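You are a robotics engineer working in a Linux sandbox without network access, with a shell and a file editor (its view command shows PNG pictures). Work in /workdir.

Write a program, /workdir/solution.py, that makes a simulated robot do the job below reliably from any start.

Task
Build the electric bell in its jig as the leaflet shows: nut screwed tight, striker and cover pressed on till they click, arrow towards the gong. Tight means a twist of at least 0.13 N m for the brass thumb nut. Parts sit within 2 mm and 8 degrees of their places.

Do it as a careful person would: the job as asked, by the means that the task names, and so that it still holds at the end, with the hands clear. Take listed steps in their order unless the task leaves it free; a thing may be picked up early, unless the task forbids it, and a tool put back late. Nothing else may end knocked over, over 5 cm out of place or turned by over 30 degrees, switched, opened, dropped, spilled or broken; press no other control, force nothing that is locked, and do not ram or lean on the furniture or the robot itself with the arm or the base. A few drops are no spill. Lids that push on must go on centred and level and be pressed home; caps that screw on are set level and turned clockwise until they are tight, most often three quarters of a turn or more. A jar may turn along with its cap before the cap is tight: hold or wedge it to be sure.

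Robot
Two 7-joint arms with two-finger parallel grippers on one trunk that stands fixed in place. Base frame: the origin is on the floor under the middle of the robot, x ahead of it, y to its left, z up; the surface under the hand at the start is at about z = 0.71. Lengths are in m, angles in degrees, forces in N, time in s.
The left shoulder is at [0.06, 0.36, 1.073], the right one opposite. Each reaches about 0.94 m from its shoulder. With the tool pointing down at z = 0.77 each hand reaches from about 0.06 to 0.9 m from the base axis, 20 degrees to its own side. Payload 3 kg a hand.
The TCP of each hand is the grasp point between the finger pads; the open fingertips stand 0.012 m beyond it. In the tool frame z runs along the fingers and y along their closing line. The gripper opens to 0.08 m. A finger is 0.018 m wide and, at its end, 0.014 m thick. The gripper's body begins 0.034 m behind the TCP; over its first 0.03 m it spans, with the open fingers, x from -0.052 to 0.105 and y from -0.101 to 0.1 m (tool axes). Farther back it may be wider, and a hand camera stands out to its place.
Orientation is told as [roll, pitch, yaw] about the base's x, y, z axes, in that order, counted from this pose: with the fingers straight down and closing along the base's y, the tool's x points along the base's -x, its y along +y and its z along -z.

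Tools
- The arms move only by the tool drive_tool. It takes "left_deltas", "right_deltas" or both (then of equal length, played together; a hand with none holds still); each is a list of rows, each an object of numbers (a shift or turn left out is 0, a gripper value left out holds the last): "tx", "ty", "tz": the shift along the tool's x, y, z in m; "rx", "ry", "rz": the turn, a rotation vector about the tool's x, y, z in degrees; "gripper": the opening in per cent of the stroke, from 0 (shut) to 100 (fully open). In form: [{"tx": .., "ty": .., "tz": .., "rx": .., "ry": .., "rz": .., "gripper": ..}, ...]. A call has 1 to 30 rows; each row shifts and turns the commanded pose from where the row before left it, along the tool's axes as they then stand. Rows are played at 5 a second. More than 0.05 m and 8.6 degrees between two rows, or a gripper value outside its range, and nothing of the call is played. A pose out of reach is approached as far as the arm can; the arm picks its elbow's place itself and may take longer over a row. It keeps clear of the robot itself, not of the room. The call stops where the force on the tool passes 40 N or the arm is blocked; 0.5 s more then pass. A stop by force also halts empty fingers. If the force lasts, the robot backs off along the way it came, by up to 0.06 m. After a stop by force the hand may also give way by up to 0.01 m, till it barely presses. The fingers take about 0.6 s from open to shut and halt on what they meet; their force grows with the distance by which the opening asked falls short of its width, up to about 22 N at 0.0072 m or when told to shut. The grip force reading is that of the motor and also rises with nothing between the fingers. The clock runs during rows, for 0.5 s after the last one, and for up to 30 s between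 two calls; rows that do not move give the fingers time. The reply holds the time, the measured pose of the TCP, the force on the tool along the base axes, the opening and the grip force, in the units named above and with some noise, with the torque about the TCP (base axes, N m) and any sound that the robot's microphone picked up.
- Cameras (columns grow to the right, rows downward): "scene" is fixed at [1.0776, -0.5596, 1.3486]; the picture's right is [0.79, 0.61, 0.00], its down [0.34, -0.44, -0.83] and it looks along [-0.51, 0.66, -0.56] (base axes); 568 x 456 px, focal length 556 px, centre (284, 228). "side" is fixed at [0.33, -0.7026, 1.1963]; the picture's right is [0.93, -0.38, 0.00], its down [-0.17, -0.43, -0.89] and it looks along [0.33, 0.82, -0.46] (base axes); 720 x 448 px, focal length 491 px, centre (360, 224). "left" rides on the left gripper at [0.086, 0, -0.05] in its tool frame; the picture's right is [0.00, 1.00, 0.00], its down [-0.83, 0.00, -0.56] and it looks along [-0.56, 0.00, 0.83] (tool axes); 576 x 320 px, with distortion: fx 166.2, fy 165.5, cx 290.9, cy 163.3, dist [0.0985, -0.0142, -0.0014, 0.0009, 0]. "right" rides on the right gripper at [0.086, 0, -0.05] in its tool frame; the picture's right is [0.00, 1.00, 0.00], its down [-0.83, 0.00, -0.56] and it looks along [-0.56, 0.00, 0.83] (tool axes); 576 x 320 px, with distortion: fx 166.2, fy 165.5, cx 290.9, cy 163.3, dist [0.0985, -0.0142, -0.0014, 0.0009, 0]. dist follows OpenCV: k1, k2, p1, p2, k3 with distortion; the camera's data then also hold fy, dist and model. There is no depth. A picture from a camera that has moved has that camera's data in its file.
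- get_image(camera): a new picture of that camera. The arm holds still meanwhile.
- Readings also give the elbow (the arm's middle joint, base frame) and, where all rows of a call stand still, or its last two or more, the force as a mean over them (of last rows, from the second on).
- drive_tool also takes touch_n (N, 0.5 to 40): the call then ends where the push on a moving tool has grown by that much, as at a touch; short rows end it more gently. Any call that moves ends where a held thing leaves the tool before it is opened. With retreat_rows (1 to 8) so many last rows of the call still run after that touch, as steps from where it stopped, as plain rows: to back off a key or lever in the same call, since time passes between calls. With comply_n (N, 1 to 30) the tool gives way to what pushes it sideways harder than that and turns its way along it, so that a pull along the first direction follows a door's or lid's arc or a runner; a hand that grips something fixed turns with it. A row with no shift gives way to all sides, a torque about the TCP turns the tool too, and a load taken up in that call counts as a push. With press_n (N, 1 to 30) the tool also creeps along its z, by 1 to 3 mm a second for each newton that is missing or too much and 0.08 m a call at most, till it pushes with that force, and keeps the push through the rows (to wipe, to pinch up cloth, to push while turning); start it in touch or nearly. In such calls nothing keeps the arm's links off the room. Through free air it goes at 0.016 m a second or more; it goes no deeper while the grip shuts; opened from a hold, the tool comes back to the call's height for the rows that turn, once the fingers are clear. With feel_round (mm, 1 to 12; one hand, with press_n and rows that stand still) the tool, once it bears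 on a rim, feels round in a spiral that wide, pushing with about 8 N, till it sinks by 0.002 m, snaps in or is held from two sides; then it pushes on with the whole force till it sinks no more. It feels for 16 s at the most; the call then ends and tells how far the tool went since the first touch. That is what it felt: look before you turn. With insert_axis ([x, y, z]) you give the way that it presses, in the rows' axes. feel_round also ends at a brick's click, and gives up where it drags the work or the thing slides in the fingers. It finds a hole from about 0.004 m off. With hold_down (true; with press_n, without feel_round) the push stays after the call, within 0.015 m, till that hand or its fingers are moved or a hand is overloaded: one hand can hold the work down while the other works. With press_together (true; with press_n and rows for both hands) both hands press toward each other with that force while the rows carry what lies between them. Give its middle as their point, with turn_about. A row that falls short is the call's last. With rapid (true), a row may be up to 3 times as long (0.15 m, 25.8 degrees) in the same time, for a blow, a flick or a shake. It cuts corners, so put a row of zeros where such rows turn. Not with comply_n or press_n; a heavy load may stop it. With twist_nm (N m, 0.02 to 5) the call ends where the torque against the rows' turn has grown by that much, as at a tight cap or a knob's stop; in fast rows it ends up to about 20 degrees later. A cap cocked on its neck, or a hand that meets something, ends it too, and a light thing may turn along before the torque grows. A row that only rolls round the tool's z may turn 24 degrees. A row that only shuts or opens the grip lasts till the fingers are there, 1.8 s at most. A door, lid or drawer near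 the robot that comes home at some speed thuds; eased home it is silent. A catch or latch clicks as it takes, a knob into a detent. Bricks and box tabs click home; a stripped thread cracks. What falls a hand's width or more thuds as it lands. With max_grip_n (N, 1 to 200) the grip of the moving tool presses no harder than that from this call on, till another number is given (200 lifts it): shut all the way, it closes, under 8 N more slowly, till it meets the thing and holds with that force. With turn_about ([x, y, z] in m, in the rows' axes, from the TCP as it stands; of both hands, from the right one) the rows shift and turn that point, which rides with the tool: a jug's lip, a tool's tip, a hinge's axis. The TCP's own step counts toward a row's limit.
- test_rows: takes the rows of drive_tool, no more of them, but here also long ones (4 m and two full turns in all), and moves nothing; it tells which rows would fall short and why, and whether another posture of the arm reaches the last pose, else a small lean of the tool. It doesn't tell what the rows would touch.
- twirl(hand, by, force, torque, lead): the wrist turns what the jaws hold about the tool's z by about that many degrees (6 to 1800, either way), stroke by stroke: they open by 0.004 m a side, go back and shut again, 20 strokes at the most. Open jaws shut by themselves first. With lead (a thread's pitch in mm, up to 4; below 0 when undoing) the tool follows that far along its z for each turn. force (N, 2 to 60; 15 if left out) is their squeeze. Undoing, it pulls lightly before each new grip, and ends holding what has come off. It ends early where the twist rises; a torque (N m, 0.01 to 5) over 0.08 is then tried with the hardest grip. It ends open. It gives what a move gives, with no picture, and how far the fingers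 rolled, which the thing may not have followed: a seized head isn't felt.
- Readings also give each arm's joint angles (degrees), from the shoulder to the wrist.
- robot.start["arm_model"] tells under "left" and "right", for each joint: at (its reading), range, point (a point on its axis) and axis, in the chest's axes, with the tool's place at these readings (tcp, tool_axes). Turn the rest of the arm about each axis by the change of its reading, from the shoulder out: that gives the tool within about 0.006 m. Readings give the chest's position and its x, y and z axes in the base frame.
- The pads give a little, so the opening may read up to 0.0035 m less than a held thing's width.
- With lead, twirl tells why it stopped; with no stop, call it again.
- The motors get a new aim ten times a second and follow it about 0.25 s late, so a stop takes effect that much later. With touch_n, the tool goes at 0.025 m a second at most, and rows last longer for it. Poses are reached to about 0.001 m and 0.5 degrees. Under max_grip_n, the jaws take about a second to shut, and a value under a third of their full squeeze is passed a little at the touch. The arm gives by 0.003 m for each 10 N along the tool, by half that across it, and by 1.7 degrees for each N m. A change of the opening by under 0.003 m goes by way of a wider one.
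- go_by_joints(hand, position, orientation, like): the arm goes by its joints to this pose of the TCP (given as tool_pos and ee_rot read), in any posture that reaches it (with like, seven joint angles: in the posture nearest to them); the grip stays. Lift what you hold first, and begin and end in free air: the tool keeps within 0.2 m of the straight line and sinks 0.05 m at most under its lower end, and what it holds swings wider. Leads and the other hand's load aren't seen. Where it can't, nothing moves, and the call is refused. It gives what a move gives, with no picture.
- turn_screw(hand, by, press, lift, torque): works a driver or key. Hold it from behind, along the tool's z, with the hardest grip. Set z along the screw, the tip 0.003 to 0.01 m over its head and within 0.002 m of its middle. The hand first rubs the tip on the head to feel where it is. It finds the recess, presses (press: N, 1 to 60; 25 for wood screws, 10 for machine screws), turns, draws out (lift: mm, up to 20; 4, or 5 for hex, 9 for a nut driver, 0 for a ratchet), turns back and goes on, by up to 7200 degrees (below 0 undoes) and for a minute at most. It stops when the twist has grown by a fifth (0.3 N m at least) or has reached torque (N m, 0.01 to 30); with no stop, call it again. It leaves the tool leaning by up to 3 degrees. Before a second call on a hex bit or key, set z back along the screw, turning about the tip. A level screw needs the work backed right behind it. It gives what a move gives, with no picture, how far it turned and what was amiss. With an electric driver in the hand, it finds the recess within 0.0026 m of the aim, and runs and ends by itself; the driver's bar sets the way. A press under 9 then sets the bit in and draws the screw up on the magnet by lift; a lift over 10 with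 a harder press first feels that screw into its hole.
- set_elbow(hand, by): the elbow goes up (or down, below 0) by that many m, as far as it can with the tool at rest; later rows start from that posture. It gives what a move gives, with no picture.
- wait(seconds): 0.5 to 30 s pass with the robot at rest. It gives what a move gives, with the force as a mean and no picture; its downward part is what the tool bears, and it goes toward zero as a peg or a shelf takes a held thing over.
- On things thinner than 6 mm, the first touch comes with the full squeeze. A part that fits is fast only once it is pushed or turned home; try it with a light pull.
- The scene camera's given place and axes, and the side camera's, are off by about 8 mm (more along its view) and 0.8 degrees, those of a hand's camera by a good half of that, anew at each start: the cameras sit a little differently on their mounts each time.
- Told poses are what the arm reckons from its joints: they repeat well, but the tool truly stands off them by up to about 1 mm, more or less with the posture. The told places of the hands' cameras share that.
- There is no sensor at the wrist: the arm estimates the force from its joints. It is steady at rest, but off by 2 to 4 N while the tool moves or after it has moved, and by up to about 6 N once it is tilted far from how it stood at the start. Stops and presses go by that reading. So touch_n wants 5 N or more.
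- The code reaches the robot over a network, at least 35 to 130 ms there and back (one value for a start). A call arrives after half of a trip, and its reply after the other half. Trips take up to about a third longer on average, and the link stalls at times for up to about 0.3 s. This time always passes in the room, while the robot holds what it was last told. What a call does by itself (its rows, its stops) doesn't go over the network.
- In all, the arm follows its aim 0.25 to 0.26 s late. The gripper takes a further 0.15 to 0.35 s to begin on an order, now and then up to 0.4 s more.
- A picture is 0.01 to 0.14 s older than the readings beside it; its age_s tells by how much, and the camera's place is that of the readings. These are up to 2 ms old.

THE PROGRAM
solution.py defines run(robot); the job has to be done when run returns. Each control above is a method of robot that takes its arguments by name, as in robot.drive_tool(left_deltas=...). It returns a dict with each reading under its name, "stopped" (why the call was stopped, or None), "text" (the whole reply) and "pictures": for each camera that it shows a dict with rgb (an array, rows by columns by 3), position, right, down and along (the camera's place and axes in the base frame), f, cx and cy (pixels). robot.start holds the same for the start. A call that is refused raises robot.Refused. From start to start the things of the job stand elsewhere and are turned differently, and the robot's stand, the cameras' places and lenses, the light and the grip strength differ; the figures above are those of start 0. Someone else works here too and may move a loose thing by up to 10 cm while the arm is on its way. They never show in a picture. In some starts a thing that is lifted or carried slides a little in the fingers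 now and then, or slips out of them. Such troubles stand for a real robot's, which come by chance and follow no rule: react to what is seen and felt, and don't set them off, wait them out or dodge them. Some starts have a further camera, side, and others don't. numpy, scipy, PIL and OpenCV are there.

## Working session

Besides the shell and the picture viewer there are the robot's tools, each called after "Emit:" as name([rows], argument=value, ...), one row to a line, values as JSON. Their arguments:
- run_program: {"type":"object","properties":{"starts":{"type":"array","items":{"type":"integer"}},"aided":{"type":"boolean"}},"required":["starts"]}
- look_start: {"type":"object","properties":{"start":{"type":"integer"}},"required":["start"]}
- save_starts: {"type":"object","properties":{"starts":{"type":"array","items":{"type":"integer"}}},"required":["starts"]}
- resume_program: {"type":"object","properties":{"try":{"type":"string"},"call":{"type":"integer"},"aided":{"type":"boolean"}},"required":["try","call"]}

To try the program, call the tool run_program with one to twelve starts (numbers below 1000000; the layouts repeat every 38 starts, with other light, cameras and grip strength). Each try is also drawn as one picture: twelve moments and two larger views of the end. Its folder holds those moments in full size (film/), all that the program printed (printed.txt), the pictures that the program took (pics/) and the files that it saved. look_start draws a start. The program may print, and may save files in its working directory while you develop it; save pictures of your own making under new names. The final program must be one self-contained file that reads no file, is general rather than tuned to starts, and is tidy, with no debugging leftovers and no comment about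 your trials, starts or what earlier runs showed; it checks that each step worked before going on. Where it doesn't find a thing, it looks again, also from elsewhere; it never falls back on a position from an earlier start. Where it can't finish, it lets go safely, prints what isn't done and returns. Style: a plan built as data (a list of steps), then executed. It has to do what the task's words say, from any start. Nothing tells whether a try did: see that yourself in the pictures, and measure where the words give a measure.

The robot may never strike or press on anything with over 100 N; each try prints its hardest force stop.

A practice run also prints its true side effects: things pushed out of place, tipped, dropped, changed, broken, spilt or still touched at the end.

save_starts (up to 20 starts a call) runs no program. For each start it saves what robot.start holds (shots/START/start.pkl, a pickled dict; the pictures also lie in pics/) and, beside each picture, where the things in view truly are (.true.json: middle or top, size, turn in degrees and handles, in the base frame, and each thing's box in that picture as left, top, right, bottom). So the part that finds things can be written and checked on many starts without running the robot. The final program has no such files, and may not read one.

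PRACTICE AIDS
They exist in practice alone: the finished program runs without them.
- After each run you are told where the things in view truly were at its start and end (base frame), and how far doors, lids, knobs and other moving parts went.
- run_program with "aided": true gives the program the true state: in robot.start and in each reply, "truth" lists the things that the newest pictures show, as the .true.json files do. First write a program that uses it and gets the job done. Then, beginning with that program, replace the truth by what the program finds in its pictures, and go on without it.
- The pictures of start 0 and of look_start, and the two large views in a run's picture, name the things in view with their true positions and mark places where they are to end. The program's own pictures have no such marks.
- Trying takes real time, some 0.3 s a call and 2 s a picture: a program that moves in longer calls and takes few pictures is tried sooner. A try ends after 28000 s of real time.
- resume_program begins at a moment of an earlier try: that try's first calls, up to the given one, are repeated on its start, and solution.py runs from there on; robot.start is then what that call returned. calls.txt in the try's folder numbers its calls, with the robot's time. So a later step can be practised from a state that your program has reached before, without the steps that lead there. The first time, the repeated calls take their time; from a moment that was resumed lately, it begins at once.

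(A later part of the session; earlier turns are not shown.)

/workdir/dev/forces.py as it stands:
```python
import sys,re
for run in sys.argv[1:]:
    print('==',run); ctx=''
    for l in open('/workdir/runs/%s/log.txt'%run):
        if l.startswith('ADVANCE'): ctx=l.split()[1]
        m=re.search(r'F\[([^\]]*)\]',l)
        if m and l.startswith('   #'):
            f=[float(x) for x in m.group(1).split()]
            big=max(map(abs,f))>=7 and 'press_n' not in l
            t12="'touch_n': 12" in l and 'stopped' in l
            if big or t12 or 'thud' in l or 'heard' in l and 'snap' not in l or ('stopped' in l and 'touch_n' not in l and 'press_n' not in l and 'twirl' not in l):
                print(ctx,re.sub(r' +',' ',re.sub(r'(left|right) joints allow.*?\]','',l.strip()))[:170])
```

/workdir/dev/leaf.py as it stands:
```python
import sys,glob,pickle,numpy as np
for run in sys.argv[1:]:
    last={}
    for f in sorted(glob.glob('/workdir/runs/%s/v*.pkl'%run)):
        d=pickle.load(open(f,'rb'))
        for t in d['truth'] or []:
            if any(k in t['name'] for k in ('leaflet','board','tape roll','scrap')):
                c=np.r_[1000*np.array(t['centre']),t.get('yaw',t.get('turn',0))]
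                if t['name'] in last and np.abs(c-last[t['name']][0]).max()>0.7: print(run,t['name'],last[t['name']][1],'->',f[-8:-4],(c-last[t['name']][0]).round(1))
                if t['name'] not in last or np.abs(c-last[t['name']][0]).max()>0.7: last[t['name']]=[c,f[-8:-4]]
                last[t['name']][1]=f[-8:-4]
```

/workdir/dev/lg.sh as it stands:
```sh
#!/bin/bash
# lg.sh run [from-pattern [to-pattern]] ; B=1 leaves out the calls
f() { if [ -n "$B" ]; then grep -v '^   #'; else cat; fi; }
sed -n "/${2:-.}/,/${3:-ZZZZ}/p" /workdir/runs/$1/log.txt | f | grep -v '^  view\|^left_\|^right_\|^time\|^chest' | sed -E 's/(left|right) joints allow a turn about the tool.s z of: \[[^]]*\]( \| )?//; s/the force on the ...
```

```bash
cd /workdir && for s in 9 26 11 3; do echo == $s; dev/lg.sh 017_start$s "ADVANCE yoke" "ADVANCE coil" | grep -A9 -B4 "inserted" | head -24; done
```

```text
== 9
 TRUE slip [-0. -0.2 -0.1] fit [0.2 -0.1 -0.4] tilt 0 mine 0 0
 seat seen off by [-0.21 -0.04 0.53] lean 0.09598077059455815
 #52 t129 l drive n2 g- -> [-29.54 0.11 40.01] F[1. -1. 1.] w36.9 gf24 j[16 40 14] 
 #53 t132 l drive n11 g- {'touch_n': 8} -> [-30.04 0.13 29.91] F[0. -0. 3.] w36.9 gf24 j[16 41 14] 
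 inserted, left [-0.2 0.13 0.63]
 #54 t133 l drive n1 g44 -> [-29.74 0.53 27.91] F[1. -0. 1.] w45.6 gf7 j[16 42 14] 
 #55 t135 l drive n6 g- -> [-30.25 -0.55 73.11] F[1. -1. -2.] w45.6 gf7 j[15 36 16] 
ADVANCE yoke t134 found seated (array([-29.5, -0.1, 23. ]), 0)
 #56 t137 l drive n2 g80 -> [-35.55 -3. 103.1 ] F[0. -1. -0.] w79.4 gf0 j[14 32 17] 
 #59 t142 l drive n17 g80 -> [-29.96 6.2 103.52] F[1. -1. -1.] w79.4 gf0 j[-3 37 34] 
 straighten [-3. 37. 34. 112. -32. 40. -139.] [30. 31. -0. 113. -0. 35. -160.] sweep 18.0 -16.0
 #60 t144 l go_by n0 g- {'position': [0.5914178353640436, 0.05316017994562559, 0.8277612655005171], 'orientation': [0.028375751735622894, 0.456812038257721, 169.93377477578608], 'like': [30.02823121118775, 31.373386321044578, -0.0
 seat fit [-0.03] [0.45 0.01 -0.06] [1.29 -0.64 0.28] raw [0.34 -0.07 -0.03]
ADVANCE coil t145 found (array([24.1, 92.1, 10.2]), 0)
== 26
 TRUE slip [-0.5 -0.1 -0.6] fit [0. -0.1 -0.4] tilt 0 mine 0 0
 seat seen off by [0.23 -0.05 0.84] lean 0.16996811600316472
 #52 t123 l drive n2 g- -> [-29.26 -0.04 39.71] F[-0. -0. -0.] w36.5 gf44 j[20 49 13] 
 #53 t126 l drive n11 g- {'touch_n': 8} -> [-29.05 0.19 29.61] F[-1. 1. 3.] w36.5 gf44 j[21 50 12] 
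 inserted, left [-0.26 0.21 0.44]
 #54 t127 l drive n1 g44 -> [-29.14 0.3 27.11] F[-1. 0. 2.] w45.5 gf9 j[21 50 12] 
 #55 t129 l drive n6 g- -> [-28.91 -0.03 73.21] F[0. -2. -1.] w45.5 gf8 j[20 45 13] 
ADVANCE yoke t128 found seated (array([-29. , -0.1, 23.3]), 0)
 #56 t131 l drive n2 g80 -> [-35.76 5.28 106.91] F[-0. 1. 1.] w79.5 gf0 j[19 41 14] 
 #59 t136 l drive n17 g80 -> [-23.66 5.69 106.63] F[-2. -0. -0.] w79.5 gf0 j[5 47 32] 
 straighten [5. 47. 32. 93. -31. 49. -140.] [32. 41. 0. 95. 0. 44. -158.] sweep 20.0 -17.0
 #60 t138 l go_by n0 g- {'position': [0.640827345360358, -0.003473367627224595, 0.830683776818003], 'orientation': [0.01938536696004286, 0.026885583409332576, 169.9484301495363], 'like': [32.019516321097896, 41.32470861823125, 0.0
 seat fit [-0.5] [0.82 0.02 -2.25] [-0.99 -2.71 -0.05] raw [0.62 -0.05 -1.59]
SETBACK the yoke is not in its seat
--
 seat seen off by [0.6 0.23 0.6 ] lean 0.29097593249874226
 #165 t407 r drive n2 g- -> [-23.63 -0.08 40.48] F[-0. 0. 2.] w36.5 gf44 j[22 48 10] 
 #166 t409 r drive n11 g- {'touch_n': 8} -> [-24.33 0.83 35.89] F[1. 1. 2.] w36.5 gf44 j[23 49 10] stopped in row 9 (right hand): TOUCH
 #167 t411 r drive n7 g- {'touch_n': 10} -> [-24.03 0.73 35.99] F[0. 1. 3.] w36.5 gf44 j[22 49 10] stopped in row 6 (right hand): TOUCH
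 inserted, left [-0.22 0.48 6.75]
 #168 t416 r drive n6 g- {'press_n': 12, 'feel_round': 3} -> [-21.62 0.45 29.79] F[0. -1. 2.] w36.5 gf44 j[22 49 10] the right tool went since the first touch: [-0.0003, -0.0025, -0.0058] | stopped in row 6 (right hand): it sank a
 #169 t417 r drive n1 g- -> [-21.72 0.65 29.79] F[0. -0. 2.] w36.5 gf44 j[22 49 10] 
 felt, left [2.08 0.39 0.55]
 #170 t418 r drive n1 g44 -> [-21.62 0.55 28.79] F[1. 2. 3.] w43.5 gf0 j[22 49 10] 
== 11
 TRUE slip [-0.1 0. 0.5] fit [0. 0. -0.3] tilt 0 mine 0 0
 seat seen off by [0.53 -0.1 0.46] lean 0.20849281520833404
 #78 t192 r drive n2 g- -> [-28.8 -0.32 39.12] F[-1. -1. -1.] w36.7 gf36 j[38 43 -14] 
 #79 t195 r drive n11 g- {'touch_n': 8} -> [-28.89 -0.39 29.22] F[-1. 1. 2.] w36.7 gf36 j[38 44 -13] 
 inserted, left [-0.28 -0.29 0.31]
 #80 t196 r drive n1 g44 -> [-28.68 -0.68 27.12] F[-1. -0. 0.] w45.6 gf7 j[38 44 -13] 
 #81 t198 r drive n6 g- -> [-28.66 -0.51 72.82] F[-1. -0. -0.] w45.6 gf7 j[38 39 -14] 
ADVANCE yoke t197 found seated (array([-28.8, -0.1, 23. ]), 0)
 #82 t200 r drive n1 g80 -> [-25.51 -1.7 101.52] F[0. -1. -2.] w79.6 gf0 j[40 35 -17] 
 #85 t205 r drive n17 g80 -> [-28.71 4.9 101.83] F[-1. -1. -1.] w79.6 gf0 j[20 35 4] 
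 seat fit [-0.19] [-0.64 0. -1.94] [0.01 -1.55 0.33] raw [-0.2 0.05 -1.72]
SETBACK the yoke is not in its seat
ADVANCE yoke t206 (array([-29.3, 0. , 22.5]), 0)
 #88 t214 r drive n30 g- -> [-116.53 -30.64 341.89] F[-1. -1. 1.] w79.6 gf0 j[51 19 -21] 
--
 seat seen off by [0.24 -0.23 0.51] lean 0.39119450470664974
 #155 t376 r drive n2 g- -> [-30.11 -0.72 39.22] F[-0. -1. -0.] w36.7 gf36 j[15 42 9] 
 #156 t378 r drive n11 g- {'touch_n': 8} -> [-30.5 -0.2 34.72] F[-0. -2. -1.] w36.7 gf36 j[15 43 9] stopped in row 10 (right hand): TOUCH
 #157 t380 r drive n7 g- {'touch_n': 10} -> [-29.49 -0.19 28.72] F[-2. -0. 5.] w36.7 gf35 j[15 44 9] 
 inserted, left [0.18 0.16 0.54]
 #158 t382 r drive n1 g44 -> [-29.39 -0.19 28.72] F[-1. -1. 1.] w43.7 gf0 j[15 44 9] 
 #159 t384 r drive n6 g- -> [-29.26 -0.31 72.12] F[-0. -1. 1.] w43.7 gf0 j[14 38 10] 
ADVANCE yoke t383 found seated (array([-29.1, -0.3, 23. ]), 0)
 #160 t385 r drive n1 g80 -> [-25.01 -1.8 101.02] F[-1. -1. -0.] w79.7 gf0 j[13 34 11] 
== 3
 TRUE slip [0.3 0.6 0.2] fit [0. 0. -0.5] tilt 1 mine 0 1
 seat seen off by [-0.79 -0.16 0.92] lean 0.1443004189051287
 #52 t119 l drive n2 g- -> [-29.07 0.19 40.69] F[0. 0. 0.] w36.7 gf33 j[15 37 10] 
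 #53 t122 l drive n11 g- {'touch_n': 8} -> [-28.98 -0.49 29.98] F[1. 1. 2.] w36.7 gf33 j[16 38 10] 
 inserted, left [0.35 -0.26 0.17]
 #54 t123 l drive n1 g44 -> [-29.09 -0.58 28.78] F[1. 1. 0.] w43.7 gf0 j[16 38 10] 
 #55 t125 l drive n6 g- -> [-29.42 -0.6 73.98] F[2. 1. -0.] w43.7 gf0 j[14 32 12] 
ADVANCE yoke t124 found seated (array([-30.1, -0.2, 23.4]), 0)
 #56 t126 l drive n4 g80 -> [-36.38 -2.16 100.79] F[0. 0. -0.] w79.8 gf0 j[17 28 8] 
 #59 t132 l drive n17 g80 -> [-30.67 7.14 100.91] F[0. 0. -1.] w79.8 gf0 j[0 32 26] 
 seat fit [0.52] [0.24 0.08 0.21] [0.72 -0.57 0.14] raw [-0.05 -0.31 0.64]
ADVANCE coil t132 found (array([96.4, -119.4, -5. ]), 0)
```

```bash
cd /workdir && for s in 14 25 11 26 3 36 30; do echo == $s; grep -n "SETBACK" runs/017_start$s/log.txt | cut -c1-150; done; B=0 dev/lg.sh 017_start14 | grep -B22 "met something" | cut -c1-200
```

```text
== 14
94:SETBACK stopped in row 2 (right hand): the held thing left the tool; the commanded pose is now the measured one
402:SETBACK stopped in row 2 (right hand): the held thing left the tool; the commanded pose is now the measured one
441:SETBACK the fingers met something on their way to the striker
== 25
203:SETBACK the coil has left the fingers
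212:SETBACK the coil is not in its seat
339:SETBACK stopped in row 2 (right hand): the held thing left the tool; the commanded pose is now the measured one
== 11
104:SETBACK the yoke is not in its seat
211:SETBACK the coil is not where it was
== 26
74:SETBACK the yoke is not in its seat
108:SETBACK the yoke was not found
== 3
254:SETBACK stopped in row 6 (left hand): the held thing left the tool; the commanded pose is now the measured one
== 36
238:SETBACK stopped in row 7 (right hand): the held thing left the tool; the commanded pose is now the measured one
== 30
 seat seen off by [0.65 0.05 0.42] lean 0.09086602109136245
 inserted, left [0.13 0.67 5.84]
ADVANCE nut t732 found seated (array([36.7, 0.1, 34.8]), 0)
 seat fit [1.39 1.38 1.4 1.2 1.21] [-0.12 0.13 1.96] [0.84 -0.85 0.43] raw [0.23 0.2 1.59]
ADVANCE striker t740 found (array([-216.4, 122.3, -1.1]), 5)
 move ('build_in', 'striker', 'right')
 find striker q1.41 seen 14314 [-215.2 122.8 0.9] tilt 3 was [-216.4 122.3 -1.1] False
ADVANCE striker t759 found (array([-215.2, 122.8, 0.9]), 4)
 move ('build_in', 'striker', 'right')
 grip cost 1.9 pinch 0 turn 180 lean 15 aside 0 gap 14 width 31.8 z [-0.17 0.17 -0.97]
 last look [0.13 -0.03 -0.11] [-0. -0.21 0.08]
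SETBACK stopped in row 2 (right hand): the held thing left the tool; the commanded pose is now the measured one
ADVANCE striker t778 (array([-214.7, 122.6, 2.5]), 4)
 find striker q1.60 seen 16620 [-205.3 91.1 1.4] tilt 1 was [-214.7 122.6 2.5] False
ADVANCE striker t808 found (array([-205.3, 91.1, 1.4]), 1)
 move ('build_in', 'striker', 'left')
 straighten [8. 30. 17. 97. -10. 55. -40.] [23. 29. 0. 97. 0. 54. -47.] sweep 3.0 -3.0
 find striker q1.68 seen 17378 [-205.3 91.2 1.3] tilt 0 was [-205.3 91.1 1.4] False
ADVANCE striker t832 found (array([-205.3, 91.2, 1.3]), 1)
 move ('build_in', 'striker', 'left')
 grip cost 1.6 pinch 0 turn 0 lean 0 aside 3 gap 8 width 31.8 z [0.01 -0.01 -1. ]
 last look [-0.06 -0. 0.04] [-0.08 -0.08 -0.02]
SETBACK the fingers met something on their way to the striker
```

```bash
cd /workdir && B=0 dev/lg.sh 017_start25 | grep -B16 -A40 "SETBACK the coil has left" | cut -c1-200 | head -120
```

```text
 in hand [0.53 0.51 0.19 0.46 0.23]
 TRUE slip [-0.2 -0.2 0.3] fit [-0.3 0.1 -0.4] tilt 25 mine 26 26
ADVANCE coil t313 found (array([-139.2, 39.9, 15.3]), 26)
 move ('shift', 'coil', 'left')
 find cover q0.50 seen 729 [288.9 -49. 21.3] tilt 89 was [293.7 -51.3 8.8] True
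 find coil q2.00 seen 9851 [-139.6 42.6 10. ] tilt 0 was [-139.2 39.9 15.3] False
ADVANCE coil t328 found (array([-139.6, 42.6, 10. ]), 0)
 move ('build_in', 'coil', 'left')
 grip cost 2.7 pinch 0 turn 180 lean 5 aside 0 gap 14 width 23.8 z [-0.04 -0.07 -1. ]
 last look [-0.07 0.15 0.45] [0.01 0.15 0.23]
 in hand [-0.28 -0.5 -0.5 -0.75 -0.39]
 find cover q0.00 seen 0 [303.2 -51.5 40.1] tilt 109 was [293.7 -51.3 8.8] True
 TRUE slip [-12.9 0.2 2. ] fit [-0. -0. -0.4] tilt 16 mine 0 0
 seat seen off by [-0.44 -0.24 0.47] lean 5.273224592962334
 inserted, left [0.58 0.42 21.57]
 felt, left [4.57 0.05 11.36]
SETBACK the coil has left the fingers
ADVANCE coil t368 seated (array([-25. , -15.1, 6.7]), 0)
 seat fit [-0.52 -0.59 -0.52 -0.55 -0.58] [0.25 0.19 -0.39] [1.14 -1.8 -3.43] raw [-0.28 0.2 -0.03]
SETBACK the coil is not in its seat
ADVANCE coil t377 (array([-29.3, -15. , 25.3]), 0)
 find coil q0.86 seen 8226 [14.9 -23.9 20.3] tilt 90 was [-29.3 -15. 25.3] False
ADVANCE coil t387 found (array([14.9, -23.9, 20.3]), 90)
 move ('shift', 'coil', 'right')
 straighten [-2. 30. 29. 123. -26. 33. -104.] [28. 26. 0. 124. 0. 30. -122.] sweep 11.0 -10.0
 find coil q1.11 seen 8658 [15.4 -23.9 20.4] tilt 90 was [14.9 -23.9 20.3] False
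ADVANCE coil t428 found (array([15.4, -23.9, 20.4]), 91)
 move ('shift', 'coil', 'right')
 grip cost 1.9 pinch 0 turn 270 lean 65 aside 0 gap 14 width 24.8 z [-0.07 -0.43 -0.9 ]
 last look [0.01 0.01 0.19] [0.09 -0. -0.02]
 set down at [-140. 10. 12.76] tilt 18.19999999999999
 in hand [1.49 1.44 1.28 1.46 1.19]
 TRUE slip [-0.4 -0.6 0. ] fit [0.1 0.1 -0.6] tilt 18 mine 18 18
ADVANCE coil t469 found (array([-139.9, 10.2, 13.1]), 18)
 move ('build_in', 'coil', 'right')
 find coil q2.22 seen 10231 [-140.5 9.1 9.9] tilt 0 was [-139.9 10.2 13.1] False
ADVANCE coil t487 found (array([-140.5, 9.1, 9.9]), 0)
 move ('build_in', 'coil', 'right')
 grip cost 2.7 pinch 0 turn 0 lean -5 aside 0 gap 14 width 23.8 z [-0.09 -0. -1. ]
 last look [0.11 -0.13 0.27] [-0.05 -0.15 0.02]
 in hand [1.19 1.08 0.74 0.81 0.71]
 TRUE slip [0.1 -0.2 -0.2] fit [-0.1 -0.1 -0.5] tilt 1 mine 0 0
 seat seen off by [0.19 0.23 0.64] lean 4.629767438824384
 inserted, left [0.19 -0.64 12.01]
ADVANCE coil t516 found seated (array([-29.1, -14.8, 26. ]), 0)
 seat fit [0.29 -0.09 0.33 -0.12 -0.09] [-0.71 -0.21 0.89] [-0.37 0.6 1.67] raw [-0.54 -0.19 1.37]
ADVANCE spacer t526 found (array([176.6, 29. , 9.5]), 0)
 move ('build_in', 'spacer', 'right')
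 find spacer q2.10 seen 4182 [176. 29. 9.2] tilt 0 was [176.6 29. 9.5] False
ADVANCE spacer t539 found (array([176. , 29. , 9.2]), 0)
 move ('build_in', 'spacer', 'right')
 grip cost 0.1 pinch 0 turn 150 lean 0 aside 0 gap 14 width 17.8 z [0. -0. -1.]
 last look [0.04 -0.21 0.37] [-0.03 0. -0.11]
 in hand [0.68 0.65 0.66 0.58 0.37]
 TRUE slip [-0.1 0.6 0.3] fit [-0.2 -0. -0.3] tilt 0 mine 0 0
 seat seen off by [0.16 -0. 0.93] lean 0.16407373031387038
 inserted, left [-0.06 0.6 -0.06]
```

```bash
cd /workdir && sed -n 432,475p runs/017_start14/log.txt | cut -c1-260; grep -h "in hand" runs/017*/log.txt runs/016*/log.txt| awk '{gsub(/[\[\]]/,""); m=-9; for(i=3;i<=NF;i++) if($i>m) m=$i; print m}' | sort -n | head -20 | tr '\n' ' '
```

```text
  grip cost 1.6 pinch 0 turn 0 lean 0 aside 3 gap 8 width 31.8 z [ 0.01 -0.01 -1.  ]
   #357 t840 l drive n10 g40  -> [-159.74   65.6   115.4 ] F[-3.  0. -1.] w40.0 gf0 j[ 32  34 -11] left joints allow a turn about the tool's z of: [290.0, -100.0]
   #358 t841 l drive n1 g40  -> [-174.55   65.1    87.1 ] F[-0. -0. -0.] w40.0 gf0 j[ 30  36 -11] left joints allow a turn about the tool's z of: [290.0, -100.0]
   #359 t842 l drive n1 g40 {'touch_n': 12} -> [-190.66   65.     59.7 ] F[-1.  0. -2.] w40.0 gf0 j[ 28  39 -10] left joints allow a turn about the tool's z of: [290.0, -100.0]
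  view 66 left [-190.56   64.9    59.7 ]
  last look [-0.06 -0.    0.04] [-0.08 -0.08 -0.02]
   #362 t847 l drive n15 g- {'touch_n': 7} -> [-189.87   64.4    26.1 ] F[0. 0. 0.] w40.0 gf0 j[28 43 -9] left joints allow a turn about the tool's z of: [290.0, -100.0] | stopped in row 13 (left hand): the force on the tool changed by as much as was asked; th
   #363 t849 l drive n4 g- {'touch_n': 9} -> [-189.57   64.4    26.2 ] F[-1. -1.  1.] w40.0 gf0 j[28 43 -9] left joints allow a turn about the tool's z of: [290.0, -100.0] | stopped in row 3 (left hand): the force on the tool changed by as much as was asked; t
   #364 t850 l drive n6 g-  -> [-190.95   65.06   70.6 ] F[-1. -0. -1.] w40.0 gf0 j[ 28  37 -10] left joints allow a turn about the tool's z of: [290.0, -100.0]
SETBACK the fingers met something on their way to the striker
ADVANCE striker t850 found  (array([-205.3,   91.2,    1.3]), 1)
  move ('build_in', 'striker', 'right')
   #365 t854 l drive n12 g-  -> [-28.81  14.47 375.6 ] F[-2.  1. -0.] w40.0 gf0 j[37 17 -4] left joints allow a turn about the tool's z of: [250.0, -90.0]
   #366 t858 l go_by n0 g- {'position': [0.25, 0.62, 1.1], 'orientation': [3.1805546814635168e-15, -1.2722218725854067e-14, 39.99999999999999], 'like': [-53.86016339555442, -42.948059524973836, 0.0003426339312848679, 152.89324675029428, 0.009560364584597721, 7
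   #367 t861 r go_by n0 g- {'position': [0.6, 0.0, 1.1], 'orientation': [0.0, -1.2722218725854067e-14, 0.0], 'like': [33.702267258067224, 16.92629589943252, 0.0001896079806345875, 91.66865473411208, 0.005690049795080033, 71.41313103120508, 33.72416201618836]} 
   #368 t864 r drive n12 g80  -> [-188.5    74.63   84.76] F[ 2.  1. -0.] w79.9 gf0 j[34 59 10] right joints allow a turn about the tool's z of: [150.0, -220.0]
   #369 t865 r drive n1 g80 {'touch_n': 12} -> [-188.3    75.34   78.06] F[1. 0. 1.] w79.9 gf0 j[34 59 10] right joints allow a turn about the tool's z of: [150.0, -220.0]
  view 67 right [-188.4    75.44   78.46]
   #372 t874 r drive n30 g80  -> [-194.31   83.52   90.57] F[1. 2. 2.] w79.9 gf0 j[17 67 38] right joints allow a turn about the tool's z of: [320.0, -40.0]
  straighten [  17.   67.   38.   65.  -43.   46. -172.] [  36.   60.    7.   67.   -5.   39. -188.] sweep 20.0 -17.0
   #373 t875 r go_by n0 g- {'position': [0.6685126197093794, 0.16792273369814528, 0.814508665362412], 'orientation': [-0.02574961881547004, 14.012730872764484, -130.04380534318827], 'like': [35.933909526005046, 60.086459858222874, 6.9542180785696255, 67.270742
  view 68 right [-194.41   83.42   89.97]
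  find striker q1.46 seen 13671 [-204.9   91.5    1.4] tilt 0 was [-205.3   91.2    1.3] False
ADVANCE striker t876 found  (array([-204.9,   91.5,    1.4]), 0)
  move ('build_in', 'striker', 'right')
  grip cost 2.0 pinch 0 turn 180 lean 5 aside -6 gap 14 width 31.8 z [-0.04  0.08 -1.  ]
   #376 t882 r drive n4 g46  -> [-156.91   62.02   84.27] F[1. 2. 1.] w46.1 gf0 j[37 56  4] right joints allow a turn about the tool's z of: [310.0, -50.0]
   #377 t885 r drive n1 g46 {'touch_n': 12} -> [-188.09   62.36   58.85] F[0. 2. 0.] w46.1 gf0 j[39 64  4] right joints allow a turn about the tool's z of: [300.0, -50.0]
  view 69 right [-187.99   62.56   58.95]
  last look [ 0.    0.02 -0.13] [-0.04 -0.02  0.01]
   #380 t890 r drive n15 g- {'touch_n': 7} -> [-189.96   66.63   13.65] F[2. 1. 1.] w46.1 gf0 j[39 71  4] right joints allow a turn about the tool's z of: [300.0, -50.0]
   #381 t892 r drive n1 g0  -> [-189.86   66.53   13.55] F[1. 2. 0.] w31.7 gf44 j[39 71  4] right joints allow a turn about the tool's z of: [300.0, -50.0]
   #382 t894 r drive n6 g-  -> [-190.09   65.96   59.05] F[ 2.  2. -0.] w31.7 gf44 j[39 65  5] right joints allow a turn about the tool's z of: [300.0, -50.0]
   #383 t899 r drive n22 g-  -> [-51.61   0.11  85.75] F[2. 3. 0.] w31.7 gf44 j[ 56  42 -21] right joints allow a turn about the tool's z of: [200.0, -180.0]
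   #384 t900 r drive n1 g- {'touch_n': 12} -> [-51.    -0.06  67.75] F[2. 2. 1.] w31.7 gf44 j[ 56  44 -20] right joints allow a turn about the tool's z of: [200.0, -180.0]
  view 70 right [-51.    -0.06  67.85]
  in hand [0.82 0.83 0.84 0.79 0.8 ]
  TRUE slip [-1.2 -0.2  3.9] fit [ 0.2 -0.2  0.3] tilt 5 mine 0 0
  seat seen off by [0.69 0.45 0.28] lean 5.655481135775535
   #387 t903 r drive n2 g-  -> [-50.8    0.64  63.35] F[2. 2. 1.] w31.7 gf44 j[ 56  45 -20] right joints allow a turn about the tool's z of: [200.0, -180.0]
   #388 t906 r drive n11 g- {'touch_n': 8} -> [-51.19   0.26  52.25] F[1. 1. 4.] w31.7 gf44 j[ 56  46 -20] right joints allow a turn about the tool's z of: [200.0, -180.0] | heard: snap
  inserted, left [-0.27 -0.04  0.84]
   #389 t908 r drive n1 g39  -> [-51.19   0.16  52.25] F[ 2.  1. -1.] w38.5 gf0 j[ 56  46 -20] right joints allow a turn about the tool's z of: [200.0, -180.0]
   #390 t910 r drive n6 g-  -> [-54.52   0.1   94.75] F[ 1.  2. -2.] w38.5 gf0 j[ 56  41 -21] right joints allow a turn about the tool's z of: [200.0, -180.0]
-0.3 -0.28 0.08 0.1 0.19 0.22 0.3 0.3 0.32 0.35 0.39 0.41 0.43 0.46 0.5 0.52 0.52 0.53 0.54 0.54 grep: runs/016*/log.txt: No such file or directory
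```

```bash
cd /workdir && sed -n 190,235p runs/017_start11/log.txt | cut -c1-200; cd dev; python3 leaf.py 017_start3 017_start9 017_start14 017_start25 017_start26 017_start30 017_start36 017_start11 | tail -20; python3 forces.py 017_start3 017_start9 017_start14 017_start25 017_start26 017_start30 017_start36 017_start11 | tail -30 | cut -c1-220
```

```text
  straighten [  -4.   40.   30.  106.  -29.   42. -148.] [  24.   35.    0.  108.    0.   38. -166.] sweep 16.0 -14.0
   #164 t393 r go_by n0 g- {'position': [0.639697043224168, -0.09885499295281694, 0.8264467624387659], 'orientation': [-0.15082723383775531, -0.01123151006638808, -170.1338705051194], 'like': [24.1871
  view 36 right [-28.71   4.   101.43]
  seat fit [0.52] [ 0.42 -0.    0.55] [-0.05 -1.05  0.08] raw [ 0.81 -0.01  0.68]
ADVANCE coil t393 found  (array([-195.8,  -95.1,    9.8]), 0)
  move ('build_in', 'coil', 'right')
   #167 t399 r drive n7 g80  -> [-195.53  -89.78   89.28] F[-0. -2. -0.] w79.7 gf0 j[36 38  5] right joints allow a turn about the tool's z of: [320.0, -70.0]
  view 37 right [-196.23  -90.18   89.58]
   #170 t405 r drive n19 g80  -> [-191.45  -94.48  159.48] F[ 0. -0. -0.] w79.7 gf0 j[ 52  30 -12] right joints allow a turn about the tool's z of: [220.0, -170.0]
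   #171 t406 r drive n2 g80  -> [-191.74  -94.68   89.48] F[-1. -1.  0.] w79.7 gf0 j[ 51  37 -10] right joints allow a turn about the tool's z of: [220.0, -170.0]
  view 38 right [-191.34  -94.78   89.28]
  find coil q1.73 seen 10368 [-194.7  -94.6    9.9] tilt 0 was [-195.8  -95.1    9.8] False
ADVANCE coil t406 found  (array([-194.7,  -94.6,    9.9]), 0)
  move ('build_in', 'coil', 'right')
  grip cost 2.7 pinch 0 turn 180 lean 5 aside 0 gap 14 width 23.8 z [-0.02  0.09 -1.  ]
   #174 t416 r drive n15 g38  -> [-193.55 -100.27  154.36] F[-1. -1. -2.] w38.1 gf0 j[41 28  1] right joints allow a turn about the tool's z of: [300.0, -90.0]
   #175 t417 r drive n1 g38  -> [-194.08  -99.75  112.56] F[-0. -1.  1.] w38.1 gf0 j[41 32  1] right joints allow a turn about the tool's z of: [300.0, -90.0]
   #176 t419 r drive n1 g38 {'touch_n': 12} -> [-193.7  -100.02   68.46] F[ 1. -2.  1.] w38.1 gf0 j[41 38  1] right joints allow a turn about the tool's z of: [300.0, -90.0]
  view 39 right [-193.7   -99.92   68.46]
  gone coil [-194.7   -94.64    9.87]
  find coil q2.01 seen 5676 [-132.4  -75.9    9.5] tilt 0 was [-194.7  -94.6    9.9] False
SETBACK the coil is not where it was
ADVANCE coil t420 found  (array([-132.4,  -75.9,    9.5]), 0)
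  move ('build_in', 'coil', 'right')
   #179 t427 r drive n3 g80  -> [-130.32  -72.31   88.14] F[ 0. -1. -1.] w79.7 gf0 j[37 34 -2] right joints allow a turn about the tool's z of: [290.0, -110.0]
  view 40 right [-130.22  -72.41   88.04]
   #182 t432 r drive n17 g80  -> [-128.93  -78.31   88.53] F[-0. -0.  0.] w79.7 gf0 j[ 56  36 -21] right joints allow a turn about the tool's z of: [190.0, -210.0]
  view 41 right [-129.13  -78.41   88.43]
  find coil q1.99 seen 10341 [-133.1  -75.8    9.7] tilt 0 was [-132.4  -75.9    9.5] False
  find coil q0.94 seen 383 [ -6.8 119.4   0.2] tilt 147 was [ -5.9 119.7  -5. ] True
ADVANCE coil t433 found  (array([-133.1,  -75.8,    9.7]), 0)
  move ('build_in', 'coil', 'right')
  grip cost 2.7 pinch 0 turn 180 lean 5 aside 0 gap 14 width 23.8 z [ 0.03 -0.08 -1.  ]
   #185 t443 r drive n1 g38  -> [-129.32  -77.6    86.03] F[0. 0. 0.] w37.7 gf0 j[ 57  36 -21] right joints allow a turn about the tool's z of: [180.0, -210.0]
   #186 t445 r drive n7 g38 {'touch_n': 12} -> [-134.79  -71.35   68.24] F[-2. -1. -1.] w37.7 gf0 j[ 62  43 -28] right joints allow a turn about the tool's z of: [140.0, -250.0]
  view 42 right [-134.89  -71.45   68.24]
  find nut q0.23 seen 332 [-70.2 101.9  11.7] tilt 75 was [-61.3 113.4  -8.1] True
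  last look [ 0.02 -0.02  0.11] [-0.06 -0.01  0.38]
   #189 t452 r drive n15 g- {'touch_n': 7} -> [-133.81  -75.02   22.53] F[-1. -0.  1.] w37.7 gf0 j[ 60  48 -25] right joints allow a turn about the tool's z of: [140.0, -250.0]
   #190 t453 r drive n1 g0  -> [-133.81  -74.92   22.53] F[-0. -0.  1.] w22.8 gf36 j[ 60  48 -25] right joints allow a turn about the tool's z of: [140.0, -250.0]
   #191 t455 r drive n6 g-  -> [-133.59  -75.45   68.63] F[ 0. -1.  0.] w22.8 gf36 j[ 62  42 -27] right joints allow a turn about the tool's z of: [140.0, -250.0]
   #192 t459 r drive n14 g-  -> [-31.17  14.85  84.76] F[-1. -1. -1.] w22.8 gf36 j[ 44  41 -20] right joints allow a turn about the tool's z of: [210.0, -170.0]
   #193 t460 r drive n1 g- {'touch_n': 12} -> [-30.15  14.8   69.16] F[ 0. -1. -1.] w22.8 gf36 j[ 43  43 -20] right joints allow a turn about the tool's z of: [210.0, -170.0]
  view 43 right [-30.35  14.7   69.46]
  in hand [1.01 1.01 0.73 0.78 0.93]
  TRUE slip [-0.1 -0.   0.7] fit [-0.3 -0.1 -0.1] tilt 0 mine 0 0
coil #156 t422 l drive n1 g0 -> [-8.86 12.34 35.43] F[ 1. -0. 8.] w23.6 gf24 j[ 6 46 23] 
== 017_start14
coil #78 t188 r drive n8 g- -> [ 90.99 -73.18 69.54] F[-0. 0. 0.] w0.0 gf34 j[ 44 25 -14] | stopped in row 2 (right hand): the held thing left the tool; the commanded pose is 
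spacer #204 t472 r drive n1 g- {'touch_n': 8} -> [35.93 0.39 21.71] F[1. 2. 8.] w17.3 gf43 j[ 55 45 -25] 
striker #331 t777 r drive n23 g- -> [-196.79 91.94 72.78] F[0. 3. 1.] w0.0 gf33 j[28 66 21] | stopped in row 2 (right hand): the held thing left the tool; the commanded pose is n
striker #396 t920 r drive n1 g- -> [-55.7 1.15 62.55] F[-1. -1. 10.] w0.0 gf34 j[ 52 43 -16] 
cover #431 t987 r drive n1 g- -> [-39.8 0.44 67.16] F[-1. 3. 10.] w0.0 gf34 j[ 49 41 -14] 
== 017_start25
spacer #247 t568 r drive n1 g- {'touch_n': 8} -> [35.59 0.56 23.17] F[-1. -2. 10.] w16.3 gf38 j[21 38 4] 
gong #269 t612 r drive n16 g- -> [298.37 89.54 68.22] F[-1. 1. 3.] w0.0 gf26 j[-15 37 14] | stopped in row 2 (right hand): the held thing left the tool; the commanded pose is 
striker #404 t914 r drive n1 g- -> [-55.74 0.08 62.71] F[ 3. -1. 9.] w0.0 gf28 j[41 38 -8] 
cover #437 t990 r drive n3 g- {'touch_n': 8} -> [-39.94 0.14 67.82] F[ 0. -1. 7.] w0.0 gf29 j[26 36 5] 
cover #439 t993 r drive n1 g- -> [-40.04 0.75 67.82] F[ 0. -2. 10.] w0.0 gf29 j[26 36 5] 
== 017_start26
striker #422 t992 r drive n3 g- {'touch_n': 8} -> [-56.35 0.5 62.76] F[ 2. -3. 8.] w0.0 gf34 j[40 48 -7] 
striker #424 t995 r drive n1 g- -> [-56.55 0.9 62.76] F[ 1. -0. 10.] w0.0 gf34 j[40 48 -6] 
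cover #452 t1058 r drive n2 g- {'touch_n': 10} -> [-38.43 0.35 34.67] F[ 0. -1. 7.] w68.4 gf44 j[38 50 -5] 
cover #459 t1070 r drive n1 g- -> [-39.66 0.67 67.67] F[ 1. -2. 9.] w0.0 gf34 j[38 46 -5] 
== 017_start30
coil #111 t248 l drive n2 g- {'touch_n': 8} -> [139.2 9.24 17.95] F[-1. 1. 7.] w26.2 gf26 j[48 60 3] 
striker #301 t667 r drive n1 g- -> [-56.09 0.83 62.74] F[-2. -2. 8.] w0.0 gf20 j[12 36 22] 
cover #331 t736 l drive n2 g- {'touch_n': 10} -> [-40.2 0.38 35.53] F[-2. 1. 7.] w68.6 gf26 j[22 43 18] 
cover #338 t748 l drive n1 g- -> [-38.9 0.81 68.03] F[-0. -2. 8.] w0.0 gf20 j[20 39 20] 
== 017_start36
gong #193 t434 r drive n14 g- -> [203.88 -33.58 85.69] F[ 1. 2. -1.] w0.0 gf34 j[-30 6 34] | stopped in row 7 (right hand): the held thing left the tool; the commanded pose is
cover #362 t818 r drive n2 g- {'touch_n': 10} -> [-39.4 0.21 36.22] F[-1. -1. 8.] w68.4 gf44 j[26 26 8] 
cover #369 t831 r drive n1 g- -> [-40.03 0.37 67.92] F[-0. 0. 7.] w0.0 gf30 j[24 20 10] 
== 017_start11
striker #412 t944 r drive n1 g- -> [-56.04 0.83 62.48] F[-1. -1. 10.] w0.0 gf28 j[28 40 -2] 
cover #446 t1016 r drive n1 g- -> [-39.85 0.61 67.5 ] F[-2. -0. 9.] w0.0 gf28 j[27 39 -2] 
```

```bash
cd /workdir && for f in runs/017*/log.txt; do awk -v f=$f '/ADVANCE/{p=$2} /set down at/{sd=1} /in hand/{s=$0; gsub(/[\[\]]/,""); m=-9; for(i=3;i<=NF;i++) if($i>m) m=$i; pend=(m<0.45)} /TRUE slip/{ if(pend) print f,p,s,$0; pend=0}' $f; done | cut -c6-200; cd dev; python3 leaf.py 017_start3 017_start9 017_start14 017_start25 017_start26 017_start30 017_start36 017_start11 | tail; grep -l leant ../runs/017*/* 2>/dev/null; grep -h "seat fit" ../runs/017*/log.txt | cut -c1-60 | awk '{print}' | head -0
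```

```text
017_start11/log.txt yoke   in hand [0.32 0.3  0.31 0.1  0.25]   TRUE slip [ 0.1 -0.3  0.5] fit [-0.  -0.1  0. ] tilt 6 mine 7 7
017_start11/log.txt yoke   in hand [0.3  0.29 0.23 0.04 0.18]   TRUE slip [-0.1  0.   0.5] fit [ 0.   0.  -0.3] tilt 0 mine 0 0
017_start11/log.txt yoke   in hand [ 0.1   0.09 -0.25 -0.05 -0.26]   TRUE slip [-2.9 -0.3  1.6] fit [-0.2 -0.1 -0.1] tilt 8 mine 7 7
017_start14/log.txt yoke   in hand [0.19 0.16 0.19 0.15 0.13]   TRUE slip [ 0.4 -0.1 -0.7] fit [-0.1 -0.  -0.2] tilt 0 mine 0 0
017_start14/log.txt spacer   in hand [ 0.41  0.39  0.08  0.33 -0.13]   TRUE slip [-0.2 -0.6  0.3] fit [-0.2 -0.1 -0.2] tilt 0 mine 0 0
017_start25/log.txt coil   in hand [0.43 0.41 0.19 0.11 0.05]   TRUE slip [-0.4 -0.  -0.6] fit [-0.1  0.1  0. ] tilt 89 mine 90 90
017_start25/log.txt coil   in hand [-0.28 -0.5  -0.5  -0.75 -0.39]   TRUE slip [-12.9   0.2   2. ] fit [-0.  -0.  -0.4] tilt 16 mine 0 0
017_start26/log.txt yoke   in hand [0.39 0.34 0.09 0.17 0.26]   TRUE slip [-0. -0.  0.] fit [ 0.5  0.1 -0.4] tilt 1 mine 0 1
017_start26/log.txt coil   in hand [ 0.17  0.22 -0.06  0.22  0.12]   TRUE slip [ 0.4  1.3 -0.6] fit [ 0.  -0.   0.1] tilt 11 mine 10 11
017_start30/log.txt yoke   in hand [0.35 0.13 0.33 0.18 0.2 ]   TRUE slip [-0.9 -0.6 -0.1] fit [-0.  -0.1 -0.3] tilt 2 mine 0 0
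017_start36/log.txt yoke   in hand [-0.1   0.3   0.28  0.12 -0.01]   TRUE slip [0.3 0.  7.6] fit [-0.4  0.1  6.4] tilt 1 mine 0 1
017_start9/log.txt coil   in hand [ 0.08  0.03  0.03  0.06 -0.02]   TRUE slip [-1.8 -0.7 -0.2] fit [-0.  -0.3  0.3] tilt 153 mine 26 26
017_start9/log.txt coil   in hand [-0.3  -0.31 -0.45 -0.5  -0.46]   TRUE slip [-6.9 -0.4 -3.8] fit [0.1 0.1 0.2] tilt 19 mine 0 0
```

```bash
cd /workdir && for f in runs/017*/log.txt; do awk -v f=$f '/ADVANCE/{p=$2} /seat fit/{print p, $0}' $f; done | sed -E 's/ +/ /g; s/\[ /[/g; s/ raw.*//' | sort | cut -c1-110
```

```text
coil seat fit [-0.26 -0.38 -0.29 -0.18 -0.22] [-0.33 0.68 12.03] [2.4 0.8 -1.68]
coil seat fit [-0.41 -0.26 -0.44 -0.38 -0.37] [-0.43 0.9 -0.06] [2.01 0.66 88.46]
coil seat fit [-0.52 -0.59 -0.52 -0.55 -0.58] [0.25 0.19 -0.39] [1.14 -1.8 -3.43]
coil seat fit [0. -0.21 -0.14 -0.17 -0.15] [-0.06 -0.16 6.47] [2.09 1.2 1.95]
coil seat fit [0.25 -0.13 0.24 -0.06 -0.06] [-0.17 0.38 0.76] [0.6 0.57 0.3 ]
coil seat fit [0.29 -0.09 0.33 -0.12 -0.09] [-0.71 -0.21 0.89] [-0.37 0.6 1.67]
coil seat fit [0.3 -0.04 0.34 -0.08 -0.08] [-0.52 0.63 1.05] [0.46 0.73 -1.19]
coil seat fit [0.32 -0.08 0.32 0.02 0.03] [-0.14 0.18 0.84] [0.78 0.74 -0.93]
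coil seat fit [0.34 -0.07 0.38 -0.01 0.02] [-0.79 0.39 0.66] [0.6 1.04 -1.37]
coil seat fit [0.37 -0.04 0.38 -0.02 -0.05] [-0.55 0.56 0.76] [-0.06 0.97 -0.41]
coil seat fit [0.37 -0.06 0.4 0.04 0.04] [0.49 0.12 0.93] [0.83 1.73 -0.57]
coil seat fit [0.38 -0.13 0.4 -0.07 -0.13] [-0.05 -0.16 0.89] [1.15 1.16 -0.37]
coil seat fit [0.38 0. 0.43 0.13 0.14] [-0.15 -0.06 -1.41] [0.91 -0.12 -0.75]
coil seat fit [0.39 -0.03 0.38 0.08 0.06] [-0.2 0.13 1.15] [0.25 1.03 3.89]
coil seat fit [0.41 -0.1 0.4 0.23 0.18] [-0.52 0.7 0.89] [0.66 0.99 0.43]
coil seat fit [0.41 -0.1 0.41 -0.08 -0.04] [-0.4 -0.03 0.76] [0.25 0.98 -0.44]
coil seat fit [0.42 -0.05 0.43 0. -0.04] [-0.01 0.3 0.76] [0.82 1.39 0.81]
coil seat fit [0.48 0.05 0.49 0.08 0.06] [-0.24 -0.06 1. ] [-0.39 1.06 -0.73]
coil seat fit [0.49 -0.02 0.47 0.28 0.22] [-0.11 -0.3 1. ] [-0.66 1.12 -0.49]
cover seat fit [2.18 0.92 2.15] [-0.5 0.17 0.49] [-0.35 0.31 0.3 ]
cover seat fit [2.23 0.89 2.15] [-0.17 0.12 0.45] [-0.13 -0.03 -0.14]
cover seat fit [2.23 0.93 2.2 ] [0.02 -0.06 0.59] [-0.17 -0.17 -0.32]
cover seat fit [2.33 1.04 2.09] [-0.27 0.15 0.75] [-0.09 0.07 -0.07]
cover seat fit [2.38 0.99 2.19] [-0.1 0.42 0.5 ] [0.43 -0.17 -0.04]
cover seat fit [2.41 1.02 2.17] [-0.13 0.61 0.48] [0.64 0.25 -0.12]
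cover seat fit [2.41 1.04 2.19] [-0.13 0.71 0.41] [0.34 -0.08 -0.29]
gong seat fit [0.71] [0.39 -0.01 -0.91] [-0.31 -1.39 0.82]
gong seat fit [0.73] [0.34 -0.4 0.51] [-1.05 -1.4 0.39]
gong seat fit [0.7] [-0.16 -0.22 1.38] [-0.22 -0.87 1.06]
gong seat fit [0.84] [0.37 0.01 0.98] [0.41 -0.99 -0.12]
gong seat fit [0.91] [0.24 -0.02 -0.21] [-1.52 -2.14 -0.82]
gong seat fit [0.92] [0.23 0.03 -1.08] [-0.81 -0.38 0.03]
gong seat fit [0.98] [0.58 -0.52 -0.22] [-1.79 -1.89 0.23]
nut seat fit [1.38 1.32 1.32 1.09 1.12] [-0.25 -0.03 0.29] [-1.76 0.69 -0.16]
nut seat fit [1.38 1.35 1.38 1.12 1.11] [-0.09 0.19 0.74] [-1.14 -0.31 0.22]
nut seat fit [1.39 1.38 1.4 1.13 1.14] [0.34 0.41 0.36] [-1.11 -1.11 -0.22]
nut seat fit [1.39 1.38 1.4 1.2 1.21] [-0.12 0.13 1.96] [0.84 -0.85 0.43]
nut seat fit [1.41 1.43 1.43 1.16 1.16] [-0.28 0.01 0.79] [-1.92 0.65 0.68]
nut seat fit [1.43 1.41 1.43 1.15 1.18] [-0.05 -0.08 0.79] [-1.82 -0.85 -0.77]
nut seat fit [1.47 1.49 1.44 1.21 1.22] [0.1 -0.07 0.91] [-1.13 -0.39 -0.48]
spacer seat fit [0.76] [0.68 -0.08 0.53] [0.95 -0.18 -0.35]
spacer seat fit [0.86] [0.09 0.22 0.47] [0.71 1.44 0.14]
spacer seat fit [0.92] [0.64 -0.01 0.52] [-0.86 -0.45 -0.2 ]
spacer seat fit [0.94] [-0.03 0.11 0.5 ] [0.08 0.83 -0.2 ]
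spacer seat fit [0.98] [-0.5 -0.54 0.71] [0.39 0.98 -0.3 ]
spacer seat fit [1.01] [0.38 0.62 0.61] [-0.98 0.31 -0.78]
spacer seat fit [1.] [0.6 0.2 0.3] [-1.02 0.51 -0.16]
striker seat fit [0.64] [-0.78 0.52 0.34] [-0.08 0.76 -0.26]
striker seat fit [0.65] [-0.41 0. 0.66] [-0.44 0.86 -0.02]
striker seat fit [0.6] [-0.35 0.27 0.95] [-0.35 1.06 -0.21]
striker seat fit [0.73] [-0.65 -0.51 0.41] [-0.83 0.18 0.12]
striker seat fit [0.73] [0.27 0.28 0.88] [0.22 0.56 -0.16]
striker seat fit [0.76] [-0.69 -0.49 0.4 ] [-0. 0.29 0.19]
striker seat fit [0.7] [-0.5 -0.02 0.56] [0.4 0.77 -0.07]
yoke seat fit [-0.03] [0.45 0.01 -0.06] [1.29 -0.64 0.28]
yoke seat fit [-0.19] [-0.64 0. -1.94] [0.01 -1.55 0.33]
yoke seat fit [-0.5] [0.82 0.02 -2.25] [-0.99 -2.71 -0.05]
yoke seat fit [0.37] [0.79 0.65 0.16] [0.21 -1.78 0.24]
yoke seat fit [0.45] [0.44 -0.65 -0.01] [-0.07 -2.36 0.52]
yoke seat fit [0.51] [0.67 0.2 0.49] [0.68 -1.05 -0.11]
yoke seat fit [0.52] [-0.16 -0.13 0.46] [-0.07 0.81 -0.71]
yoke seat fit [0.52] [-0.4 0.46 0.44] [0.06 0.76 -0.51]
yoke seat fit [0.52] [0.24 0.08 0.21] [0.72 -0.57 0.14]
yoke seat fit [0.52] [0.42 -0. 0.55] [-0.05 -1.05 0.08]
```

```bash
cd /workdir && for f in runs/01[4-7]*/log.txt; do awk -v f=$f '/ADVANCE/{p=$2} /grip cost/{g=$0} /in hand/{s=$0} /TRUE slip/{ t=$0; gsub(/[\[\]]/," "); if($3*$3+$5*$5>5) print f,p,s,t; }' $f; done | sed -E 's/ +/ /g' | cut -c6-200; sed -n 170,204p runs/017_start25/log.txt | cut -c1-170
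```

```text
015_start3/log.txt coil in hand [0.07 0.76 0.77 0.78 0.72] [[0.5, 0.1, 0.6, -0.7], [-0.8, 0.1, 3.3, 0.7]] TRUE slip [-0.6 0.1 3.1] fit [-0.6 -0.1 3.3] tilt 1 mine 0 1
015_start7/log.txt yoke in hand [0.87 0.81 0.93 0.87 0.95] [[-0.1, -0.1, -0.0, 0.0], [-2.7, -0.3, -0.0, 4.1]] TRUE slip [ 8.1 0.5 -1.8] fit [-0.1 -0.1 -0. ] tilt 98 mine 125 125
015_start7/log.txt yoke in hand [0.71 0.73 0.58 0.71 0.7 ] [[0.4, 0.0, -0.2, -0.1], [0.9, 0.0, -0.5, -0.4]] TRUE slip [ 2.8 1.1 -2.3] fit [ 0.4 0. -0.2] tilt 7 mine 0 0
017_start11/log.txt yoke in hand [ 0.1 0.09 -0.25 -0.05 -0.26] TRUE slip [-2.9 -0.3 1.6] fit [-0.2 -0.1 -0.1] tilt 8 mine 7 7
017_start14/log.txt striker in hand [0.82 0.83 0.84 0.79 0.8 ] TRUE slip [-1.2 -0.2 3.9] fit [ 0.2 -0.2 0.3] tilt 5 mine 0 0
017_start25/log.txt coil in hand [-0.28 -0.5 -0.5 -0.75 -0.39] TRUE slip [-12.9 0.2 2. ] fit [-0. -0. -0.4] tilt 16 mine 0 0
017_start36/log.txt yoke in hand [-0.1 0.3 0.28 0.12 -0.01] TRUE slip [0.3 0. 7.6] fit [-0.4 0.1 6.4] tilt 1 mine 0 1
017_start9/log.txt coil in hand [-0.3 -0.31 -0.45 -0.5 -0.46] TRUE slip [-6.9 -0.4 -3.8] fit [0.1 0.1 0.2] tilt 19 mine 0 0
   #138 t311 l drive n1 g36  -> [-141.06   42.61   17.84] F[-1. -1.  0.] w36.5 gf0 j[ 9 62 18] left joints allow a turn about the tool's z of: [80.0, -280.0]
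   #139 t313 l drive n6 g-  -> [-146.86   67.02   55.7 ] F[-1. -2.  0.] w36.5 gf0 j[ 9 62 18] left joints allow a turn about the tool's z of: [70.0, -280.0]
ADVANCE coil t313 found  (array([-139.2,   39.9,   15.3]), 26)
  move ('shift', 'coil', 'left')
   #140 t322 l drive n9 g80  -> [-142.66   43.06   91.05] F[-1.  0. -2.] w80.0 gf0 j[25 37  3] left joints allow a turn about the tool's z of: [140.0, -250.0]
  view 30 left [-142.06   42.86   91.05]
   #143 t328 l drive n17 g80  -> [-140.64   36.16   91.53] F[-0. -2.  0.] w80.0 gf0 j[ 42  37 -15] left joints allow a turn about the tool's z of: [240.0, -150.0]
  view 31 left [-141.04   36.36   91.53]
  find cover q0.50 seen 729 [288.9 -49.   21.3] tilt 89 was [293.7 -51.3   8.8] True
  find coil q2.00 seen 9851 [-139.6   42.6   10. ] tilt 0 was [-139.2   39.9   15.3] False
ADVANCE coil t328 found  (array([-139.6,   42.6,   10. ]), 0)
  move ('build_in', 'coil', 'left')
  grip cost 2.7 pinch 0 turn 180 lean 5 aside 0 gap 14 width 23.8 z [-0.04 -0.07 -1.  ]
   #146 t341 l drive n2 g38 {'touch_n': 12} -> [-136.9    46.51   68.65] F[-2. -1.  1.] w37.4 gf0 j[ 41  43 -15] left joints allow a turn about the tool's z of: [230.0, -
  view 32 left [-136.8    46.61   68.75]
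  last look [-0.07  0.15  0.45] [0.01 0.15 0.23]
   #149 t346 l drive n15 g- {'touch_n': 7} -> [-139.35   43.     24.14] F[-0. -1.  2.] w37.4 gf0 j[ 40  48 -13] left joints allow a turn about the tool's z of: [230.0, -1
   #150 t347 l drive n1 g0  -> [-139.35   42.9    24.14] F[ 0. -1.  2.] w22.7 gf38 j[ 40  48 -13] left joints allow a turn about the tool's z of: [230.0, -150.0]
   #151 t349 l drive n6 g-  -> [-139.39   42.61   68.64] F[-1. -1. -2.] w22.7 gf39 j[ 42  42 -16] left joints allow a turn about the tool's z of: [230.0, -150.0]
   #152 t352 l drive n9 g-  -> [-28.74 -15.49  85.17] F[-1. -1.  1.] w23.0 gf38 j[44 40 -5] left joints allow a turn about the tool's z of: [190.0, -200.0]
   #153 t353 l drive n1 g- {'touch_n': 12} -> [-28.86 -15.26  70.07] F[-1. -1.  2.] w23.0 gf38 j[44 42 -5] left joints allow a turn about the tool's z of: [190.0, -200.0]
  view 33 left [-28.96 -15.36  70.07]
  in hand [-0.28 -0.5  -0.5  -0.75 -0.39]
  find cover q0.00 seen 0 [303.2 -51.5  40.1] tilt 109 was [293.7 -51.3   8.8] True
  TRUE slip [-12.9   0.2   2. ] fit [-0.  -0.  -0.4] tilt 16 mine 0 0
  seat seen off by [-0.44 -0.24  0.47] lean 5.273224592962334
   #156 t357 l drive n2 g-  -> [-29.37 -14.95  65.17] F[-1. -0.  1.] w23.0 gf38 j[43 43 -4] left joints allow a turn about the tool's z of: [190.0, -200.0]
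   #157 t360 l drive n13 g- {'touch_n': 8} -> [-28.48 -14.94  60.87] F[-1. -1.  1.] w23.0 gf38 j[44 43 -4] left joints allow a turn about the tool's z of: [190.0, -200.0]
   #158 t362 l drive n9 g- {'touch_n': 10} -> [-28.78 -14.84  60.67] F[ 0. -2.  3.] w23.0 gf37 j[43 43 -4] left joints allow a turn about the tool's z of: [190.0, -200.0]
  inserted, left [ 0.58  0.42 21.57]
   #159 t366 l drive n6 g- {'press_n': 12, 'insert_axis': [-0.0902, -0.0021, 0.9959], 'feel_round': 3} -> [-24.89 -15.31  49.47] F[-1.  1.  3.] w0.0 gf26 j[43 45 -4] left
   #160 t367 l drive n1 g-  -> [-24.79 -15.21  50.47] F[-0.  0.  0.] w0.0 gf26 j[43 45 -4] left joints allow a turn about the tool's z of: [190.0, -190.0]
  felt, left [ 4.57  0.05 11.36]
SETBACK the coil has left the fingers
   #161 t368 l drive n1 g0  -> [-24.69 -15.11  50.57] F[-0.  0.  0.] w0.0 gf26 j[43 45 -4] left joints allow a turn about the tool's z of: [190.0, -190.0]
```

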